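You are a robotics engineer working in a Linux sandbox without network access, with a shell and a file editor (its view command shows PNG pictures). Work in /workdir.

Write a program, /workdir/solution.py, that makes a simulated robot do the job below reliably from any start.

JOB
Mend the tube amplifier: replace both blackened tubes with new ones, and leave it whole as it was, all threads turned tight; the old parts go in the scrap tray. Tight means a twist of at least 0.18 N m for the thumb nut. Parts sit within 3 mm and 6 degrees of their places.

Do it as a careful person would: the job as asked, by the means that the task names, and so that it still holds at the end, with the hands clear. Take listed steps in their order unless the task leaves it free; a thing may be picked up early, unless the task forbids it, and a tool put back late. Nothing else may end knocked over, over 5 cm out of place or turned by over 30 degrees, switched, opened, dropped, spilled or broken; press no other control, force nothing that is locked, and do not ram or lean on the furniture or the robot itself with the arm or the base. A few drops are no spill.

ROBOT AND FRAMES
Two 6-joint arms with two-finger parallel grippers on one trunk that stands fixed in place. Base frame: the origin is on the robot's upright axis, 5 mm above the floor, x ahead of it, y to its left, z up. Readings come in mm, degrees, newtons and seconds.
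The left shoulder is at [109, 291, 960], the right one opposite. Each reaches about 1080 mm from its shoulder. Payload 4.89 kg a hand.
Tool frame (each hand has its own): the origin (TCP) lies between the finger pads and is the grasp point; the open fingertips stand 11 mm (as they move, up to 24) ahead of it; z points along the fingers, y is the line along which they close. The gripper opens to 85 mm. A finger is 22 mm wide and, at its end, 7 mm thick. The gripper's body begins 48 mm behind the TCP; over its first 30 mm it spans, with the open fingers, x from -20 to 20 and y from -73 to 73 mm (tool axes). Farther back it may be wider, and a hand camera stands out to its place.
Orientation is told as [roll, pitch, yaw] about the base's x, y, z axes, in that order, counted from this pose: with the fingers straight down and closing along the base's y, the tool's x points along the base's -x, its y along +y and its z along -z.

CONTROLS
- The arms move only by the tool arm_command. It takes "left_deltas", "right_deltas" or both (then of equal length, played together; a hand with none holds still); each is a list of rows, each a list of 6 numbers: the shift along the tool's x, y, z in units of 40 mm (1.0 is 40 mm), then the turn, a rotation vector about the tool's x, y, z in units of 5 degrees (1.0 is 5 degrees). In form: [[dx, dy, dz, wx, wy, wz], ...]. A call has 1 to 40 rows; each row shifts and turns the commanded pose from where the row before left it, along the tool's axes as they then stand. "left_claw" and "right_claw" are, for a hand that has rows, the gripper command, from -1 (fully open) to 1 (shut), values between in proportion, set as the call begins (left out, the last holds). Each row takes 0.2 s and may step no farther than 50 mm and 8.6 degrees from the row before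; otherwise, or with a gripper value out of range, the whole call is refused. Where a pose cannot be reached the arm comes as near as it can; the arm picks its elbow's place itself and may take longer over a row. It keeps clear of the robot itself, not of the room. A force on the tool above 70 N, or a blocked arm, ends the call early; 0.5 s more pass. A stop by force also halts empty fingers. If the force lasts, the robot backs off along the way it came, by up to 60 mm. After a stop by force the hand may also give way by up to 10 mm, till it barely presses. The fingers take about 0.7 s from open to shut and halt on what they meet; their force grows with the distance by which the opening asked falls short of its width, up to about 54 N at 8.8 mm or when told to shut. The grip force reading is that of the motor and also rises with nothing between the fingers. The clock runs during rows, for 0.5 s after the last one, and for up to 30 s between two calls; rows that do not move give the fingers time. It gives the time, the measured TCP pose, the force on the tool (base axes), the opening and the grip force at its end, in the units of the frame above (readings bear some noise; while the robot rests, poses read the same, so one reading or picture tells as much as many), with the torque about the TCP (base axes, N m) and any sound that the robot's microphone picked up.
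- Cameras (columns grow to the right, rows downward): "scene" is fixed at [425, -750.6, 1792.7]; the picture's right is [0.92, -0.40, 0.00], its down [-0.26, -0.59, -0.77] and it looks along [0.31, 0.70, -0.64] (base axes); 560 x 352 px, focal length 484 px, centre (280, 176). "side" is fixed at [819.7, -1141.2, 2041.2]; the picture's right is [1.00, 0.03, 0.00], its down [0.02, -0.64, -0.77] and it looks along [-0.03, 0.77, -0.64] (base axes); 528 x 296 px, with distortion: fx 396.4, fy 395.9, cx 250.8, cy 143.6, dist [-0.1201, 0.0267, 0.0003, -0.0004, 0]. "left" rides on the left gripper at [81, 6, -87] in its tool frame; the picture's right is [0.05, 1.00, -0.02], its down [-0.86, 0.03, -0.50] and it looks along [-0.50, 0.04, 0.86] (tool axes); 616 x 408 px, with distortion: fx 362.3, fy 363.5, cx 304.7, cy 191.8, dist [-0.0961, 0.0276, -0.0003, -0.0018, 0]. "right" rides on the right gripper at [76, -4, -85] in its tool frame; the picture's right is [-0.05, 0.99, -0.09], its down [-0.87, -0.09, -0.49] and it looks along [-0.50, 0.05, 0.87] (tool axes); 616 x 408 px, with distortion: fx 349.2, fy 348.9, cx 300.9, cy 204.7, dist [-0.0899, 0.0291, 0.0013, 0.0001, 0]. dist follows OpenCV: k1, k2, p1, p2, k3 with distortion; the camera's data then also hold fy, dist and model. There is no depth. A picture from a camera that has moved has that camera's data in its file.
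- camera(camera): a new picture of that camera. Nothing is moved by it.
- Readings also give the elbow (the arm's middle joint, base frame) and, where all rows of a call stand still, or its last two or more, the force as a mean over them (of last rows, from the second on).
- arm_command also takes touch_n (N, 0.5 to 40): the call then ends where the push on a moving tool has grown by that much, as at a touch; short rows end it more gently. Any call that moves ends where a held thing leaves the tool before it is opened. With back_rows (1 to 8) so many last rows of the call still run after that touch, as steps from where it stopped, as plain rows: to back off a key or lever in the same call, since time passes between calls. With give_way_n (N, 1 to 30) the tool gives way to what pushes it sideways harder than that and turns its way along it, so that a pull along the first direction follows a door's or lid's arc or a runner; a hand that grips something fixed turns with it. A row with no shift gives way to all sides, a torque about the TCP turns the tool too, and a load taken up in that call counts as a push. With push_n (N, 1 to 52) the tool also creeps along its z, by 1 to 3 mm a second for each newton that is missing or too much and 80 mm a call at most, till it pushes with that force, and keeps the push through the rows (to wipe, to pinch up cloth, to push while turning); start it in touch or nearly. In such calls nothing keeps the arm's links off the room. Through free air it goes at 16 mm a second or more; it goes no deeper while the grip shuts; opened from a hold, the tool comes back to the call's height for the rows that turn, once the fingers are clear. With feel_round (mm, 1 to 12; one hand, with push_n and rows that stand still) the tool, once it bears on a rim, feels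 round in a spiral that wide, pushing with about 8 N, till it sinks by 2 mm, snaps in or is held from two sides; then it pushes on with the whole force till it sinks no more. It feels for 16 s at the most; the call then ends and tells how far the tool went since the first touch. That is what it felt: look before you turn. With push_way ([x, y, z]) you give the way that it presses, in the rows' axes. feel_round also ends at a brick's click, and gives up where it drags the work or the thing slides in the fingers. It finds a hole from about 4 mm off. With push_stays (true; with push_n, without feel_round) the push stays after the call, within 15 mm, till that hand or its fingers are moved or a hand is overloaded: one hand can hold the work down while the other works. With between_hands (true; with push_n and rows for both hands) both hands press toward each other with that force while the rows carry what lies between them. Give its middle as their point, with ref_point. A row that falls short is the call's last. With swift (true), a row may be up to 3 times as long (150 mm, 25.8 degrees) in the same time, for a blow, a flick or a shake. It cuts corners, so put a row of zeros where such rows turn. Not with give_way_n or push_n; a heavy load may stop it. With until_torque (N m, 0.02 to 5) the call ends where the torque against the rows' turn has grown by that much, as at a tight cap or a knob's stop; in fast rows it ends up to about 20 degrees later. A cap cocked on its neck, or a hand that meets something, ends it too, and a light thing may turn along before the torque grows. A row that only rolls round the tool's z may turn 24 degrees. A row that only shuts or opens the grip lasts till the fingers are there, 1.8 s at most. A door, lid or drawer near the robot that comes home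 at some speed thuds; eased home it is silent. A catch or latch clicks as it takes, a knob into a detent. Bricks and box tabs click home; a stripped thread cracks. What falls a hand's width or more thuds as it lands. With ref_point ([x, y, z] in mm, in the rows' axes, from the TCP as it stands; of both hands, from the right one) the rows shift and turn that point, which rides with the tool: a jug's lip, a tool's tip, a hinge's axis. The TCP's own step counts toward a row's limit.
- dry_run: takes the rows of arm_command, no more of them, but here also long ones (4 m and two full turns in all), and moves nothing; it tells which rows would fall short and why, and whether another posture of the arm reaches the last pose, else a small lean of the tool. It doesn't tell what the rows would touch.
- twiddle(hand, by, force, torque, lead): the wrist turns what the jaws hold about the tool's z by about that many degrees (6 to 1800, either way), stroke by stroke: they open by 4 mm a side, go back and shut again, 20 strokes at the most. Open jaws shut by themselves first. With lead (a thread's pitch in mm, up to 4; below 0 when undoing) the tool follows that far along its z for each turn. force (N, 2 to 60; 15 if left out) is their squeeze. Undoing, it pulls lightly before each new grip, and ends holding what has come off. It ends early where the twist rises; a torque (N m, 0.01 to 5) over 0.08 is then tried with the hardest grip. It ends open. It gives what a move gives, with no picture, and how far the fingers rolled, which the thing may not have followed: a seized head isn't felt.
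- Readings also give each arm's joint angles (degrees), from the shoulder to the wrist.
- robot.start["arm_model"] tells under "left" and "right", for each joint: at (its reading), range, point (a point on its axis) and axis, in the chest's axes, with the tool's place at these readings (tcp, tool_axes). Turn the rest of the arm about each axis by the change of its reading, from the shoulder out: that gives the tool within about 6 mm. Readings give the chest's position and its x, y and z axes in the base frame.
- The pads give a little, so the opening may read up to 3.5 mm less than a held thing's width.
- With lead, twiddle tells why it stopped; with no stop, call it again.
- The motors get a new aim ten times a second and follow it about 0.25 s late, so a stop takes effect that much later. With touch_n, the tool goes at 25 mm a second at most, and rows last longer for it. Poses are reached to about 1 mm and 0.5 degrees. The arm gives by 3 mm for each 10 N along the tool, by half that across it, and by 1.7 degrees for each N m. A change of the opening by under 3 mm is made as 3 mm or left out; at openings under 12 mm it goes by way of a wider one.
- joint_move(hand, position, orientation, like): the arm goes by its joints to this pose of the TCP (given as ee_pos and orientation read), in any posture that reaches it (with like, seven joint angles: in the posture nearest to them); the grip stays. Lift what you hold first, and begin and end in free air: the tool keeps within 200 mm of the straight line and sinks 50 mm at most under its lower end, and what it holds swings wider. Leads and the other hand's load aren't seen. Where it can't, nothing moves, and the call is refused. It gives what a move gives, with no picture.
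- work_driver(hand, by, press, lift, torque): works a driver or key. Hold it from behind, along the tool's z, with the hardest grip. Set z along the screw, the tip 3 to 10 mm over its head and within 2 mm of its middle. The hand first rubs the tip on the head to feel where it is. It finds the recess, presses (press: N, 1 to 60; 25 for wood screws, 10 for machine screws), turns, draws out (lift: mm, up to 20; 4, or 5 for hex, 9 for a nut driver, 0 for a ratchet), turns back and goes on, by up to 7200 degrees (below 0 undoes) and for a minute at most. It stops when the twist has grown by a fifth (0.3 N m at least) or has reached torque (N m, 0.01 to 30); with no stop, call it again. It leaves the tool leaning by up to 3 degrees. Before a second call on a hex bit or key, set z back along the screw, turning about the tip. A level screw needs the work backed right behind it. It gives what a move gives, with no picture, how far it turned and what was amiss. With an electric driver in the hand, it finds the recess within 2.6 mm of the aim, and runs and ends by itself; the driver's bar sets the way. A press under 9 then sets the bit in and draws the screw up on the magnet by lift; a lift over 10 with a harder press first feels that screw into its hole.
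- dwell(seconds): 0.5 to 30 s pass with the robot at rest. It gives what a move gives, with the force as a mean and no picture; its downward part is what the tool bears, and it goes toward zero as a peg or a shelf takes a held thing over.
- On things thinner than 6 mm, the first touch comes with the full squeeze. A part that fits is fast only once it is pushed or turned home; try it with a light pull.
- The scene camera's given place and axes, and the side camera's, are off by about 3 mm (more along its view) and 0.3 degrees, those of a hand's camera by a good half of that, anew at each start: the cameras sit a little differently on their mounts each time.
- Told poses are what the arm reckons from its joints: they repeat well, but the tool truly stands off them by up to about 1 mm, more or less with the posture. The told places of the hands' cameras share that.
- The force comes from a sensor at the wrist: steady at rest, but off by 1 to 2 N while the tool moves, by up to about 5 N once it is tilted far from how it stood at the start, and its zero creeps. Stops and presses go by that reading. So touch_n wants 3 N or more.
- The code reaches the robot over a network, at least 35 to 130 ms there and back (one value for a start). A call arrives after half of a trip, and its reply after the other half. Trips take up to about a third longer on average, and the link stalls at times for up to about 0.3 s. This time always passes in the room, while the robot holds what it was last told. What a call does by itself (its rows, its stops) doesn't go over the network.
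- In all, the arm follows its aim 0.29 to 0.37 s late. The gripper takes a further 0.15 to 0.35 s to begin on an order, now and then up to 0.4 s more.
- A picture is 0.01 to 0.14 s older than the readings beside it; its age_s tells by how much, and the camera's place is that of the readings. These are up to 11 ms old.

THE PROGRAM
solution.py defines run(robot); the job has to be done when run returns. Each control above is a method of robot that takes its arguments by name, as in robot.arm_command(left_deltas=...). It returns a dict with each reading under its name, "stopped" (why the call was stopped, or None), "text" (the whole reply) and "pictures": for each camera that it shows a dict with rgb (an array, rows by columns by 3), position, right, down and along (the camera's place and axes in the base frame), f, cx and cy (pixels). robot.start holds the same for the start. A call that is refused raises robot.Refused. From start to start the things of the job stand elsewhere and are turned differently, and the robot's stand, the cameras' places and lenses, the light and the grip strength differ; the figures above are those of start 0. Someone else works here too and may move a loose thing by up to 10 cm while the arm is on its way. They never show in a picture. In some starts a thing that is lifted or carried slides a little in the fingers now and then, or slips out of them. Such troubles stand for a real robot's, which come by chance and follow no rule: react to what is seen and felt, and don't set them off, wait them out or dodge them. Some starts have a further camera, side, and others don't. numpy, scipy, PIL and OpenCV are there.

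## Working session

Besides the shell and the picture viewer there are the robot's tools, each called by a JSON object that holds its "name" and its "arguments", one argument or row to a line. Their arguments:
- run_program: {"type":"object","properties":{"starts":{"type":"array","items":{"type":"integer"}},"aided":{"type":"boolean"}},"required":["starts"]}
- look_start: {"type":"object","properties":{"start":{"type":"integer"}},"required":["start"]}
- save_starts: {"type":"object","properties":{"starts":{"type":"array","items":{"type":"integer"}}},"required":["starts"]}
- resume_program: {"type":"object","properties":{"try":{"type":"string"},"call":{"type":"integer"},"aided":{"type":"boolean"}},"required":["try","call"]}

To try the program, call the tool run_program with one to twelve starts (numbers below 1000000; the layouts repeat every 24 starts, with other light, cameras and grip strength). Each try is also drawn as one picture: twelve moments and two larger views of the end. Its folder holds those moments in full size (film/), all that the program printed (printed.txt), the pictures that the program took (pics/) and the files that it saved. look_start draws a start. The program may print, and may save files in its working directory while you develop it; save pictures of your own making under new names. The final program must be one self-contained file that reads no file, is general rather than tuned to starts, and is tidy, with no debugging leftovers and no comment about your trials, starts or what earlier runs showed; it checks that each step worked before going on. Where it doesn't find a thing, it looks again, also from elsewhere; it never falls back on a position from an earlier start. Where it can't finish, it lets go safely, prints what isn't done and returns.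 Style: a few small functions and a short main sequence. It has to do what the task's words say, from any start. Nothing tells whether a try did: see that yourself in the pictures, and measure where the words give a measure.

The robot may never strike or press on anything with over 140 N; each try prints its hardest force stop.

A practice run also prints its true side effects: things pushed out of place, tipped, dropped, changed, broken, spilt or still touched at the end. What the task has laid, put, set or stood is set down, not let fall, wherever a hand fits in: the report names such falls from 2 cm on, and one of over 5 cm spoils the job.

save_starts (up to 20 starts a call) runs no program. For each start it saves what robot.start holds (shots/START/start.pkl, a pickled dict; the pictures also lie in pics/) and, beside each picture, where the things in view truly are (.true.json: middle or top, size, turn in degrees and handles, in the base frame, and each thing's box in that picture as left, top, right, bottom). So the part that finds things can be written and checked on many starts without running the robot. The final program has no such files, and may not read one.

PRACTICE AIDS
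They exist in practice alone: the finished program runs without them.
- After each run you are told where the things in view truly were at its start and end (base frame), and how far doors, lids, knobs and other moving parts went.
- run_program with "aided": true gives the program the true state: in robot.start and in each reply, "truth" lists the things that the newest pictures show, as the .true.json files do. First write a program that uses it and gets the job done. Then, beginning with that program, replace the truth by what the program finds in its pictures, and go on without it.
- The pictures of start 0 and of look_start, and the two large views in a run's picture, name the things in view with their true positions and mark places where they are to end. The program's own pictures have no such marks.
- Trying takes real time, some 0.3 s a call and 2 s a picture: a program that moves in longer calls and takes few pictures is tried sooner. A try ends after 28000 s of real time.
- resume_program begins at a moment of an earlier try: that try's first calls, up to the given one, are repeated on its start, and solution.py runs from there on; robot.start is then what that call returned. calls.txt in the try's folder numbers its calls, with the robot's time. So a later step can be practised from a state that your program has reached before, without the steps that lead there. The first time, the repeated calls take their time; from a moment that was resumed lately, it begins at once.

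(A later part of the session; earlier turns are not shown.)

```bash
cd /workdir && wc -l src/* && cat build.py
```

```text
   94 src/a_geo.py
   96 src/b_arm.py
  206 src/c_pic.py
  202 src/d_hand.py
  383 src/e_parts.py
  275 src/f_bench.py
  136 src/g_moves.py
  106 src/z_main.py
 1498 total
#!/usr/bin/env python3
# build.py            -> clean solution.py
# build.py dbg [stop] [run_dir step] -> with debug tail (resume state embedded)
import sys,glob,base64,zlib,re
src=''.join(open(f).read() for f in sorted(glob.glob('/workdir/src/*.py')))
a=sys.argv[1:]
if a:
    stop=int(a[1]) if len(a)>1 else 99; st=''
    if len(a)>2:
        st=base64.b64encode(zlib.compress(open(f'/workdir/runs/{a[2]}/state_{a[3]}.pkl','rb').read())).decode()
        print([l for l in open(f'/workdir/runs/{a[2]}/log.txt') if l.startswith(f'==== STEP {a[3]} ')])
    src+=open('/workdir/dbg.py').read()+f'_STOP={stop}\n_STATE={st!r}\n'
    if len(a)>4: src+=open(a[4]).read()
open('/workdir/solution.py','w').write(src); compile(src,'s','exec'); print(len(src.split('\n')),'lines',len(src))
```

```bash
cd /workdir && cat src/a_geo.py src/b_arm.py
```

```text
"""Mend the tube amplifier: open it, swap both blackened tubes and close it again.

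Lengths are in mm and angles in degrees.  A pose is a 4 x 4 matrix in the base frame.
"""
from contextlib import suppress
from functools import lru_cache
from itertools import product
from operator import itemgetter

import cv2
import numpy as np
from scipy import ndimage
from scipy.optimize import least_squares
from scipy.spatial.transform import Rotation

X, Y, Z = np.eye(3)


class Trouble(Exception):
    """A step did not work out."""


# ---------------------------------------------------------------- geometry

def unit(v):
    return v / np.linalg.norm(v, axis=-1, keepdims=True)


def shift(x=0.0, y=0.0, z=0.0):
    pose = np.eye(4)
    pose[:3, 3] = x, y, z
    return pose


def turn(axis, angle):
    pose = np.eye(4)
    pose[:3, :3] = cv2.Rodrigues(np.radians(angle) * np.asarray(axis, float))[0]
    return pose


def frame(origin, y, z):
    """The pose at origin with this z axis, and its y axis as near to y as can be."""
    z = unit(z)
    x = unit(np.cross(y, z))
    pose = shift(*origin)
    pose[:3, :3] = np.column_stack([x, np.cross(z, x), z])
    return pose


def level(x, y, z, yaw=0.0):
    return shift(x, y, z) @ turn(Z, yaw)


def inv(pose):
    return np.linalg.inv(pose)


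def at(pose, points=(0.0, 0.0, 0.0)):
    """Points of a pose's frame in the base frame; without points, its origin."""
    return np.asarray(points, float) @ pose[:3, :3].T + pose[:3, 3]


def bearing(v):
    return np.degrees(np.arctan2(v[1], v[0]))


def apart(a, b):
    return np.linalg.norm(at(a) - at(b))


def nudged(pose, step):
    """The pose after a shift (step[:3]) and a turn (step[3:6]) along its own axes."""
    return pose @ shift(*step[:3]) @ turn(step[3:6], 1.0)


def step_between(a, b):
    change = inv(a) @ b
    return np.r_[at(change), Rotation.from_matrix(change[:3, :3]).as_rotvec(degrees=True)]


def straight(start, end, stride):
    """Poses from start to end that lie at most stride and 7 degrees apart."""
    step = step_between(start, end)
    count = int(max(np.linalg.norm(step[:3]) / stride, np.linalg.norm(step[3:]) / 7)) + 1
    return [nudged(start, step * (i + 1) / count) for i in range(count)]


def lattice(*ticks):
    return np.array(list(product(*ticks)), float)


FINGERS_DOWN = turn(Y, 180)

first = itemgetter(0)

# ---------------------------------------------------------------- arm model

ARM_BASE = np.array([60.0, 420.0, 960.0])     # of the left arm; the right one mirrors it
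ARM_LENGTH, WRIST_ASIDE, WRIST_LINK, HAND_LENGTH = 815.0, 134.0, 100.0, 242.2
ROLL_LIMIT = 171.0
MIRROR = {"left": np.eye(4), "right": np.diag([1.0, -1.0, 1.0, 1.0])}


def posture_of(side, pose):
    """A tool pose as (swing of the arm, wrist's reach, wrist's height, pitch, side lean, roll)."""
    pose = MIRROR[side] @ pose @ MIRROR[side]
    wrist = at(pose, [0, 0, -HAND_LENGTH]) - ARM_BASE
    swing = bearing(wrist) + np.degrees(np.arcsin(min(1.0, WRIST_ASIDE / np.hypot(*wrist[:2]))))
    back = turn(Z, -swing)
    local, wrist = back @ pose, at(back, wrist)
    pitch, lean = np.arctan2(local[0, 2], -local[2, 2]), np.arcsin(np.clip(local[1, 2], -1, 1))
    roll = np.arctan2(-local[1, 0], local[1, 1])
    return np.array([swing, wrist[0] - WRIST_LINK * np.cos(pitch), wrist[2] - WRIST_LINK * np.sin(pitch),
                     *np.degrees([pitch, lean, roll])])


def wrist_of(posture):
    swing, reach, height, pitch = posture[:4]
    return level(*ARM_BASE, swing) @ shift(reach, -WRIST_ASIDE, height) @ turn(Y, -pitch)


def pose_of(side, posture):
    hand = wrist_of(posture) @ shift(WRIST_LINK) @ turn(X, posture[4]) @ turn(Z, posture[5])
    return MIRROR[side] @ hand @ FINGERS_DOWN @ shift(z=HAND_LENGTH) @ MIRROR[side]


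def reaches(side, pose):
    swing, reach, height, pitch, lean, roll = posture_of(side, pose)
    return (250 < np.hypot(reach, height) < ARM_LENGTH and -50 < pitch < 66 and abs(lean) < 62
            and abs(roll) < ROLL_LIMIT)


def fingertip(width):
    """How far the fingertips stand ahead of the TCP at this opening."""
    return np.sqrt(57.5 ** 2 - (width / 2 - 5.5) ** 2) - 33.2


def beads(start, end, radius, count):
    """A row of balls (x, y, z, radius)."""
    return np.linspace([*start, radius], [*end, radius], count)


def placed(pose, balls):
    return np.column_stack([at(pose, balls[:, :3]), balls[:, 3]])


PALM = np.vstack([beads((0, 0, -105), (0, 0, -262), 43, 7), beads((50, 0, -120), (88, 0, -104), 25, 3),
                  beads((0, -45, -75), (0, 45, -75), 21, 6)])


@lru_cache(maxsize=None)
def finger_balls(width):
    """Balls that fill the fingers and their links at this opening, in the tool frame."""
    tip, pad, rows = fingertip(width), width / 2, []
    for x, y in product((-1, 0, 1), (-1, 1)):
        rows += [beads((7.8 * x, y * (pad + 3.4), tip - 3), (7.8 * x, y * (pad + 3.4), tip - 35), 3.4, 7),
                 beads((5 * x, y * (pad + 9), tip - 9), (5 * x, y * (pad + 10.5), tip - 38), 3.7, 6),
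                 beads((6 * x, y * (pad + 12), tip - 45), (6 * x, y * (pad + 19), tip - 48), 7.5, 2),
                 beads((12 * x, y * (pad + 8), tip - 45), (12 * x, y * 14, -75), 7.5, 4),
                 beads((6 * x, y * (pad + 25), tip - 51), (3 * x, y * 62, -76), 8, 4)]
    return np.vstack(rows)


def arm_balls(side, posture):
    """Balls round the wrist and the end of the forearm, with a margin, in the base frame."""
    wrist = wrist_of(posture)
    links = np.vstack([beads((0, 0, 0), (100, 0, 0), 62, 4), beads((0, 0, 0), (0, 135, 0), 63, 5)])
    slope = np.degrees(np.arctan2(posture[2], posture[1])
                       - np.arccos(min(1.0, np.hypot(*posture[1:3]) / ARM_LENGTH)))
    forearm = wrist @ turn(Y, posture[3] - slope)
    return placed(MIRROR[side], np.vstack([placed(wrist, links),
                                           placed(forearm, beads((25, 127, 0), (-245, 127, 0), 61, 9))]))


def block(pose, low, high, radius=0.0):
    """A solid: the box between two corners in a pose's frame, grown by a radius."""
    low, high = np.array(low, float), np.array(high, float)
    return inv(pose @ shift(*(low + high) / 2)), (high - low) / 2, radius


def gaps(points, solids):
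    """How far each point lies from the nearest solid."""
    intos, halves, radii = map(np.array, zip(*solids))
    beyond = np.abs(points @ intos[:, :3, :3].transpose(0, 2, 1) + intos[:, None, :3, 3]) - halves[:, None]
    outside = np.linalg.norm(np.maximum(beyond, 0), axis=2) + np.minimum(beyond.max(axis=2), 0)
    return (outside - radii[:, None]).min(axis=0)


def clearance(balls, solids):
    return (gaps(balls[:, :3], solids) - balls[:, 3]).min()
```

```bash
cd /workdir && cat src/c_pic.py src/d_hand.py
```

```text
# ---------------------------------------------------------------- pictures

class Picture:
    """A camera's picture with the geometry to measure in it."""

    def __init__(self, shot):
        self.rgb = cv2.GaussianBlur(np.asarray(shot["rgb"], np.float32), (0, 0), 0.7)
        self.pose = frame(shot["position"], np.array(shot["down"]), np.array(shot["along"]))
        self.focal, self.centre = np.array([shot["f"], shot.get("fy", shot["f"])]), [shot["cx"], shot["cy"]]
        self.dist = shot.get("dist", np.zeros(5))

    def pixels(self, points):
        local = at(inv(self.pose), points)
        depth = np.maximum(local[..., 2], 1.0)
        x, y = local[..., 0] / depth, local[..., 1] / depth
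        k1, k2, p1, p2, k3 = self.dist
        r2 = np.minimum(x * x + y * y, 2.0)
        radial = 1 + r2 * (k1 + r2 * (k2 + r2 * k3)) + np.clip(2 * (p1 * y + p2 * x), -0.1, 0.1)
        return np.stack([x * radial + p2 * r2, y * radial + p1 * r2], axis=-1) * self.focal + self.centre

    def pitch(self, point):
        """The size of a pixel at a point."""
        return np.linalg.norm(point - at(self.pose)) / self.focal[0]

    def sample(self, pixels):
        """The colours at these pixels; NaN where nothing is seen."""
        places = [pixels[..., 1], pixels[..., 0]]
        return np.stack([ndimage.map_coordinates(self.rgb[..., c], places, order=1, cval=np.nan)
                         for c in range(3)], axis=-1)

    def colours(self, points):
        return self.sample(self.pixels(points))

    def plan(self, centre, span, cell):
        """The points of a level square grid round centre, and the colours seen at them."""
        ticks = np.arange(-round(span / cell), round(span / cell) + 1) * cell
        grid = np.stack(np.meshgrid(ticks, ticks, [0.0], indexing="ij"), axis=-1)[:, :, 0] + centre
        return grid, self.colours(grid)

    def blot(self, balls):
        """Leave out what these balls cover."""
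        for ball, pixel in zip(balls, self.pixels(balls[:, :3])):
            if np.abs(pixel).max() < 2000:
                radius = int((ball[3] + 1.5) / self.pitch(ball[:3]))
                cv2.circle(self.rgb, pixel.astype(int).tolist(), radius, [np.nan] * 3, -1)


def triangulate(pictures, sightings):
    """The point where the lines of sight meet; sightings holds a point on each of them."""
    eyes = np.array([at(picture.pose) for picture in pictures])
    across = [np.eye(3) - np.outer(ray, ray) for ray in unit(sightings - eyes)]
    return np.linalg.solve(sum(across), sum(a @ eye for a, eye in zip(across, eyes)))


def darkness(rgb):
    return -np.log(np.clip(rgb.mean(axis=-1), 60, 170))


def blueness(rgb):
    return np.log((rgb[..., 2] + 15) / (rgb[..., :2].mean(axis=-1) + 15))


def redness(rgb):
    return np.log((rgb[..., 0] + 20) / (rgb[..., 1] + 20))


def blur(values, sigma):
    """A Gaussian mean that leaves out NaN."""
    known = np.isfinite(values)
    total, weight = (cv2.GaussianBlur(a.astype(np.float32), (0, 0), sigma) for a in (np.nan_to_num(values), known))
    return np.where(known, total / np.maximum(weight, 1e-6), np.nan)


def spots(picture, centre, span, radius, feature, count):
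    """The places at centre's height where a patch of this radius stands out most by a feature."""
    grid, rgb = picture.plan(centre, span, radius / 6)
    excess = np.nan_to_num(blur(feature(rgb), 3.2) - blur(feature(rgb), 7.0))
    peaks = (excess == ndimage.maximum_filter(excess, 11)) & (excess > 0.03)
    return grid[peaks][np.argsort(-excess[peaks])[:count]]


def contrast(picture, values, bodies, margin):
    """How clearly the silhouette of some convex bodies stands out in a picture's values from a margin round it."""
    outlines = [picture.pixels(body) for body in bodies]
    rim, corners = int(margin / picture.pitch(bodies[0][0])) + 2, np.vstack(outlines)
    low, high = np.clip([corners.min(axis=0) - rim - 1, corners.max(axis=0) + rim + 2], 0, values.shape[::-1]).astype(int)
    share = min(1.0, np.prod(high - low) / np.prod(np.ptp(corners, axis=0) + 2 * rim))
    if share < 0.3:
        return 0.0
    values = values[low[1]:high[1], low[0]:high[0]]
    inside = np.zeros(values.shape, np.uint8)
    for outline in outlines:
        cv2.fillConvexPoly(inside, cv2.convexHull(((outline - low) * 16).astype(np.int32)), 1, shift=4)
    around = cv2.dilate(inside, np.ones((2 * rim + 1,) * 2, np.uint8)) - inside
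    means, spreads = np.transpose([np.ravel(cv2.meanStdDev(values, mask=mask)) for mask in (inside, around)])
    return share * around.any() * max(0.0, means[0] - means[1]) / np.sqrt(spreads @ spreads + 0.02)


def climb(merit, pose, stride, angle):
    """Improve a level pose by ever smaller shifts and turns: (merit, pose)."""
    best, steps = merit(pose), np.diag([stride] * 3 + [angle] * 3)[[0, 1, 5]]
    for size in (1, 0.5, 0.25, 0.12):
        before = None
        while best != before:
            before = best
            for step in np.vstack([steps, -steps]) * size:
                best, pose = max((best, pose), (merit(nudged(pose, step)), nudged(pose, step)), key=first)
    return best, pose


# ---------------------------------------------------------------- outlines

# An outline is an array of short strokes (n x 2 points) that lie along a thing's edges.

def line(start, end, count):
    points = np.linspace(start, end, count + 1)
    return np.stack([points[:-1], points[1:]], axis=1)


def circle(radius, z=0.0, y=0.0, count=24):
    angles, radius = line(0, 2 * np.pi, count), radius / np.cos(np.pi / count)
    return np.stack([radius * np.cos(angles), radius * np.sin(angles) + y, np.full_like(angles, z)], axis=-1)


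def rectangle(width, length, corner=4.0):
    x, y = width / 2, length / 2
    half = np.vstack([line((x, corner - y, 0), (x, y - corner, 0), int(length / 6)),
                      line((corner - x, y, 0), (x - corner, y, 0), int(width / 3))])
    return np.vstack([half, -half])


def near_half(eye, rim):
    return rim[unit(rim.mean(axis=1)[:, :2]) @ eye[:2] > 0.15 * np.hypot(*eye[:2])]


def flanks(eye, radius, low, high, count, y=0.0):
    """The sides of an upright cylinder as seen from a point."""
    x = radius * min(0.9, radius / np.hypot(eye[0], eye[1] - y))
    side = line((x, np.sqrt(radius ** 2 - x ** 2), low), (x, np.sqrt(radius ** 2 - x ** 2), high), count)
    return at(level(0, y, 0, bearing(eye - y * Y)), np.vstack([side, side * [1, -1, 1]]))


def sweep(picture, outline_from, pose, span, turns=(0,)):
    """The level shift (up to span) and the turn that lay an outline best on a picture's edges: (merit, pose).

    outline_from(eye) gives the outline in its own frame as it is seen from a point.
    """
    eye, centre = at(picture.pose), at(pose)
    cell = max(picture.pitch(centre), span / 130)
    poses = [shift(*centre) @ turn(Z, angle) @ shift(*-centre) @ pose for angle in turns]
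    rays = [at(p, outline_from(at(inv(p), eye))) - eye for p in poses]
    flats = [(eye - centre + ray * (centre - eye)[2] / ray[..., 2:])[..., :2] / cell for ray in rays]
    rim, reach = min(400, int(np.abs(np.vstack(flats)).max()) + 1), int(span / cell)
    slopes = np.gradient(np.sqrt(picture.plan(centre, (rim + reach) * cell, cell)[1]), axis=(0, 1))
    edges = np.array([np.linalg.norm(slopes[1] * np.cos(a) - slopes[0] * np.sin(a), axis=-1)
                      for a in np.radians(range(0, 180, 15))], np.float32)
    edges = ndimage.gaussian_filter(np.sqrt(np.minimum(np.nan_to_num(edges), 1.2)), (0, 0.8, 0.8))
    edges -= 0.7 * edges.mean(axis=0)
    found = []
    for turned, flat in zip(poses, flats):
        ways = np.round(bearing((flat[:, 1] - flat[:, 0]).T) / 15).astype(int) % 12
        cells = np.clip(np.round(flat.mean(axis=1)).astype(int) + rim, 0, 2 * rim)
        merit = sum(edges[way, i:i + 2 * reach + 1, j:j + 2 * reach + 1] for way, (i, j) in zip(ways, cells))
        best = np.array(np.unravel_index(merit.argmax(), merit.shape))
        found.append((merit.max() / len(flat), shift(*(best - reach) * cell) @ turned))
    return max(found, key=first)


def nearest_edges(picture, outline, reach):
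    """For each stroke the best edge within reach: its pixel, its normal and a weight, NaN where it is not in view."""
    ends = picture.pixels(outline)
    middles, normals = ends.mean(axis=1), unit((ends[:, 1] - ends[:, 0])[:, ::-1] * [1, -1] + 1e-9)
    span = max(2.5, reach / picture.pitch(outline.mean(axis=(0, 1))))
    offsets = np.arange(-int(4 * span) - 4, int(4 * span) + 5) / 4
    light = picture.sample(middles[:, None] + offsets[:, None] * normals[:, None]) ** 2
    tones = light / (light.mean(axis=1, keepdims=True) + 100) ** 0.75 / 4
    strength = ndimage.gaussian_filter1d(np.linalg.norm(tones[:, 8:] - tones[:, :-8], axis=-1), 1.5, axis=1)
    peaks = (strength[:, 1:-1] > strength[:, :-2]) & (strength[:, 1:-1] >= strength[:, 2:])
    merit = peaks * np.sqrt(strength[:, 1:-1]) * np.exp(-0.7 * (offsets[5:-5] / span) ** 2)
    pixels = middles + offsets[5:-5][merit.argmax(axis=1), None] * normals
    return pixels, normals, np.clip((merit.max(axis=1) - 0.45) / 0.7, 0, 1)


def fit(pictures, outline_from, pose, give, reaches=(2.5, 2.0, 1.2, 0.8), in_view=0.7):
    """Fit a pose to the edges in the pictures: (share of the outline that lies on edges, pose).

    give tells how far the pose may be off along and about each of its axes, in_view how much of it should show.
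    """
    start, values = pose, np.zeros(6)
    for reach in reaches:
        outlines = [outline_from(at(inv(pose), at(picture.pose))) for picture in pictures]
        pixels, normals, weights = map(np.concatenate, zip(*(
            nearest_edges(picture, at(pose, outline), reach) for picture, outline in zip(pictures, outlines))))

        def misses(v):
            drawn = [picture.pixels(at(nudged(start, v * give), outline.mean(axis=1)))
                     for picture, outline in zip(pictures, outlines)]
            return ((np.vstack(drawn) - pixels) * normals).sum(axis=1)

        values = least_squares(lambda v: np.r_[misses(v) * np.nan_to_num(weights), np.tile(v, 16) / 2], values,
                               loss="cauchy", f_scale=reach).x
        pose = nudged(start, values * give)
    hits = (np.abs(misses(values)) < 1.3) * np.nan_to_num(weights)
    return hits.sum() / max(np.isfinite(weights).sum(), in_view * len(weights)), pose


# ---------------------------------------------------------------- one hand

STILL = np.zeros(6)
ALONG_PADS = (1, 0, 1, 0, 1, 0)           # the shifts and turns of a part that closing the fingers does not take out
OPEN, HARDEST = 85.0, 15.0                # the widest opening, and the squeeze that gives the hardest grip
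REST = level(470, 400, 1150) @ FINGERS_DOWN
SIGHT = np.array([-0.40, 0.0, 0.92])      # the camera's line of sight past the fingers
OPEN_PADS = np.vstack([line(*edge) * [1, k, 1] for k in (-1, 1) for edge in (
    ((-10.8, 42.65, -20), (-10.8, 42.65, 4), 10), ((-6, 42.65, 10.8), (6, 42.65, 10.8), 10),
    ((11, 43, 7.7), (11, 48, 7.7), 8), ((11, 49.15, 1), (11, 49.15, 6.5), 5))])


class Hand:
    """One arm with its gripper and camera, its latest readings and the part that it holds."""

    def __init__(self, robot, side):
        self.robot, self.side, self.base = robot, side, at(MIRROR[side], ARM_BASE)
        self.part, self.taken_from, self.hold = None, None, None      # hold is the tool's pose in the frame of the part
        self.tare, self.bracing = 0.0, False      # the upward force in free air; whether it holds the chassis down
        self.heard = ""
        self.read(robot.start)
        picture = Picture(robot.start["pictures"][side])
        self.told_mount = inv(self.pose) @ picture.pose
        self.mount, self.mount_share = self.told_mount, 0.6
        self.calibrate(picture)

    def read(self, reply):
        side = self.side
        roll, pitch, yaw = reply[side + "_orientation"]
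        self.pose = level(*reply[side + "_ee_pos"], yaw) @ turn(Y, pitch) @ turn(X, roll) @ FINGERS_DOWN
        self.force, self.twist = np.array(reply[side + "_wrist_force"]), reply[side + "_wrist_torque"][2]
        self.width, self.stopped = reply[side + "_width"], reply["stopped"] or ""
        self.heard += str(reply.get("heard") or "")

    def call(self, control, **arguments):
        try:
            self.read(control(**arguments))
        except self.robot.Refused as refusal:
            raise Trouble(refusal) from refusal

    def play(self, steps, width=None, **feeling):
        """Run steps (mm and degrees along the tool's axes). A stop that was not felt for is trouble."""
        rows = (np.reshape(steps, (-1, 6)) / [40, 40, 40, 5, 5, 5]).tolist()
        claw = {} if width is None else {self.side + "_claw": float(np.clip(1 - 2 * width / OPEN, -1, 1))}
        for start in range(0, len(rows), 40):
            self.call(self.robot.arm_command, **{self.side + "_deltas": rows[start:start + 40]}, **claw, **feeling)
            if self.stopped and not feeling or "left the tool" in self.stopped:
                raise Trouble(self.stopped)
            if self.stopped:
                break

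    def grip(self, width):
        self.play([STILL], width)

    def follow(self, poses, **options):
        self.play([step_between(a, b) for a, b in zip([self.pose, *poses], poses)] + [STILL], **options)

    def move(self, goal, stride=30.0, **options):
        """Go straight to a pose, by at most stride a row."""
        self.follow([self.eased(pose) for pose in straight(self.pose, goal, stride)], **options)

    def settle(self, goal):
        """Go just to a pose in free air, and note how the force reads there."""
        for _ in range(3):
            if np.abs(step_between(self.pose, self.eased(goal))).max() > 0.35:
                self.move(goal, 15)
        self.tare = self.force[2]

    def rise(self, height, stride=20.0, **feeling):
        self.move(shift(z=height) @ self.pose, stride, **feeling)

    def lower(self, goal, beyond):
        """Go down to a pose, and on by up to beyond, till something is touched: the height left over the pose."""
        near = shift(z=min(5, self.over(goal))) @ goal
        self.follow([self.eased(pose) for pose in straight(self.pose, near, 5) + straight(near, shift(z=-beyond) @ goal, 1.5)],
                    touch_n=4)
        return self.over(goal)

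    def over(self, pose):
        return self.pose[2, 3] - pose[2, 3]

    def press(self, force, **feeling):
        self.play([STILL] * 10, push_n=force, push_way=(-self.pose[2, :3]).tolist(), **feeling)

    def brace(self, pose):
        """Come down on the deck at a pose and stay pressed on it, without pushing it sideways."""
        if abs(self.lower(pose, 10)) > 7:
            raise Trouble("the fingers do not find the deck")
        self.bracing, idle = True, self.force
        self.press(48)
        self.play([np.r_[0.2 * (self.force - idle)[:2] @ self.pose[:2, :3], 0, 0, 0]])

    def relax(self):
        """Back off till the hand no longer presses."""
        for _ in range(6):
            if self.force[2] > self.tare + 3:
                self.rise((self.force[2] - self.tare) * 0.3, 4)

    def is_anchored(self):
        """Whether what is held stands a light pull; if not, it is lifted a little."""
        for _ in range(3):
            start = self.pose
            self.rise(6, 0.8, touch_n=5)
            if not self.stopped or self.over(start) < 1:
                break
        return bool(self.stopped)

    def is_laden(self):
        """Whether more hangs on the hand than any one part weighs."""
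        return self.force[2] < self.tare - 11

    def lift(self, height):
        """Lift what is held and tell whether it came freely; if it did not, go back down."""
        start = self.pose
        self.rise(height, 5, touch_n=9)
        if self.stopped or self.is_laden():
            self.move(start, 3)
            return False
        return True

    def spin(self, angle, pace=23.0, pitch=0.0, **feeling):
        """Roll clockwise about the fingers, by pace a row, along a thread of this pitch."""
        count = max(1, int(np.ceil(abs(angle) / pace)))
        self.play([np.array([0, 0, pitch / 360, 0, 0, 1]) * angle / count] * count, **feeling)

    def roll(self):
        """How far the wrist stands clockwise from the middle of its range."""
        return -MIRROR[self.side][1, 1] * posture_of(self.side, self.pose)[5]

    def eased(self, pose, pivot=20 * Z, most=45):
        """The pose, leaned away from the arm's base about a point of the tool as little as it takes to reach it."""
        axis = unit(np.cross(at(pose, pivot) - self.base, Z)) @ pose[:3, :3]
        leaned = (pose @ shift(*pivot) @ turn(axis, angle) @ shift(*-pivot) for angle in range(most))
        return next((option for option in leaned if reaches(self.side, option)), pose)

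    def balls(self, pose, width):
        load = [placed(inv(self.hold), self.part.balls)] if self.part else []
        return np.vstack([placed(pose, np.vstack([PALM, finger_balls(width), *load])),
                          arm_balls(self.side, posture_of(self.side, pose))])

    def solids(self, pose, width):
        balls = np.vstack([placed(pose, np.vstack([PALM, finger_balls(width)[::4] + [0, 0, 0, 3]])),
                           arm_balls(self.side, posture_of(self.side, pose))])
        return [block(shift(*ball[:3]), 0 * Z, 0 * Z, 1.2 * ball[3]) for ball in balls]

    def comfort(self, pose, width, solids):
        """How well the hand can come down to a pose among the solids: 0 at best, minus infinity if it cannot."""
        if not reaches(self.side, self.eased(pose, most=5)):
            return -np.inf
        balls, gap = self.balls(pose, width), np.inf
        for height in (0, 12, 24):
            gap = min(gap, clearance(placed(shift(z=height), balls), solids))
            if gap < -0.5:
                return -np.inf
        strain = ((posture_of(self.side, pose)[3:] / (60, 58, 180)) ** 4).sum()
        return -10 / (gap + 0.7) - 5 * (not reaches(self.side, pose)) - strain

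    def route(self, goal, lifts):
        """Poses that lead to the goal, with the wrist raised by lifts after the start and before the end."""
        start, end = posture_of(self.side, self.pose), posture_of(self.side, goal)
        stops, poses = [start, start.copy(), end.copy(), end], []
        for stop, lift in zip(stops[1:3], lifts):
            stop[2] += lift
            stop[1] = min(stop[1], np.sqrt(ARM_LENGTH ** 2 - stop[2] ** 2))
        for a, b in zip(stops, stops[1:]):
            probes = [pose_of(self.side, posture) for posture in np.linspace(a, b, 6)]
            steps = 5 * np.array([step_between(p, q) for p, q in zip(probes, probes[1:])])
            count = max(np.linalg.norm(steps[:, :3], axis=1).max() / 36, np.linalg.norm(steps[:, 3:], axis=1).max() / 8)
            poses += [pose_of(self.side, posture) for posture in np.linspace(a, b, int(count + 0.999) + 1)[1:]]
        return poses or [goal]

    def travel(self, goal, solids, width=None):
        """Go to a pose by the lowest route that keeps clear of the solids."""
        span = max(self.width, width or 0)
        ends = [(pose, clearance(self.balls(pose, span), solids) - 2) for pose in (self.pose, goal)]
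        for lifts in sorted(product((0, 30, 70, 120, 180, 260), repeat=2), key=sum):
            poses = self.route(goal, lifts)
            halves = [nudged(a, step_between(a, b) / 2) for a, b in zip([self.pose, *poses], poses)]
            if all(clearance(self.balls(pose, span), solids) > min(18, *(gap + apart(pose, end) / 20 for end, gap in ends))
                   for pose in halves + poses):
                return self.follow(poses, width=width)
        raise Trouble("there is no clear way for the %s hand" % self.side)

    def calibrate(self, picture):
        """Find how the camera truly sits on the hand from the open fingers in its picture."""
        picture.pose = self.told_mount
        for depth in (-3, 0, 3):
            pose = sweep(picture, lambda eye: OPEN_PADS, shift(z=depth), 7)[1]
            share, pose = fit([picture], lambda eye: OPEN_PADS, pose, (9, 9, 9, 0, 0, 0.3), (1.5, 1.0, 0.7))
            if share > self.mount_share:
                self.mount, self.mount_share = inv(pose) @ self.told_mount, share

    def look(self):
        picture = Picture(self.robot.camera(camera=self.side)["pictures"][self.side])
        self.pose = picture.pose @ inv(self.told_mount)
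        if self.width > OPEN - 0.5 and self.mount_share < 0.9:
            self.calibrate(picture)
        picture.pose = self.pose @ self.mount
        picture.blot(placed(self.pose, finger_balls(self.width)))
        return picture
```

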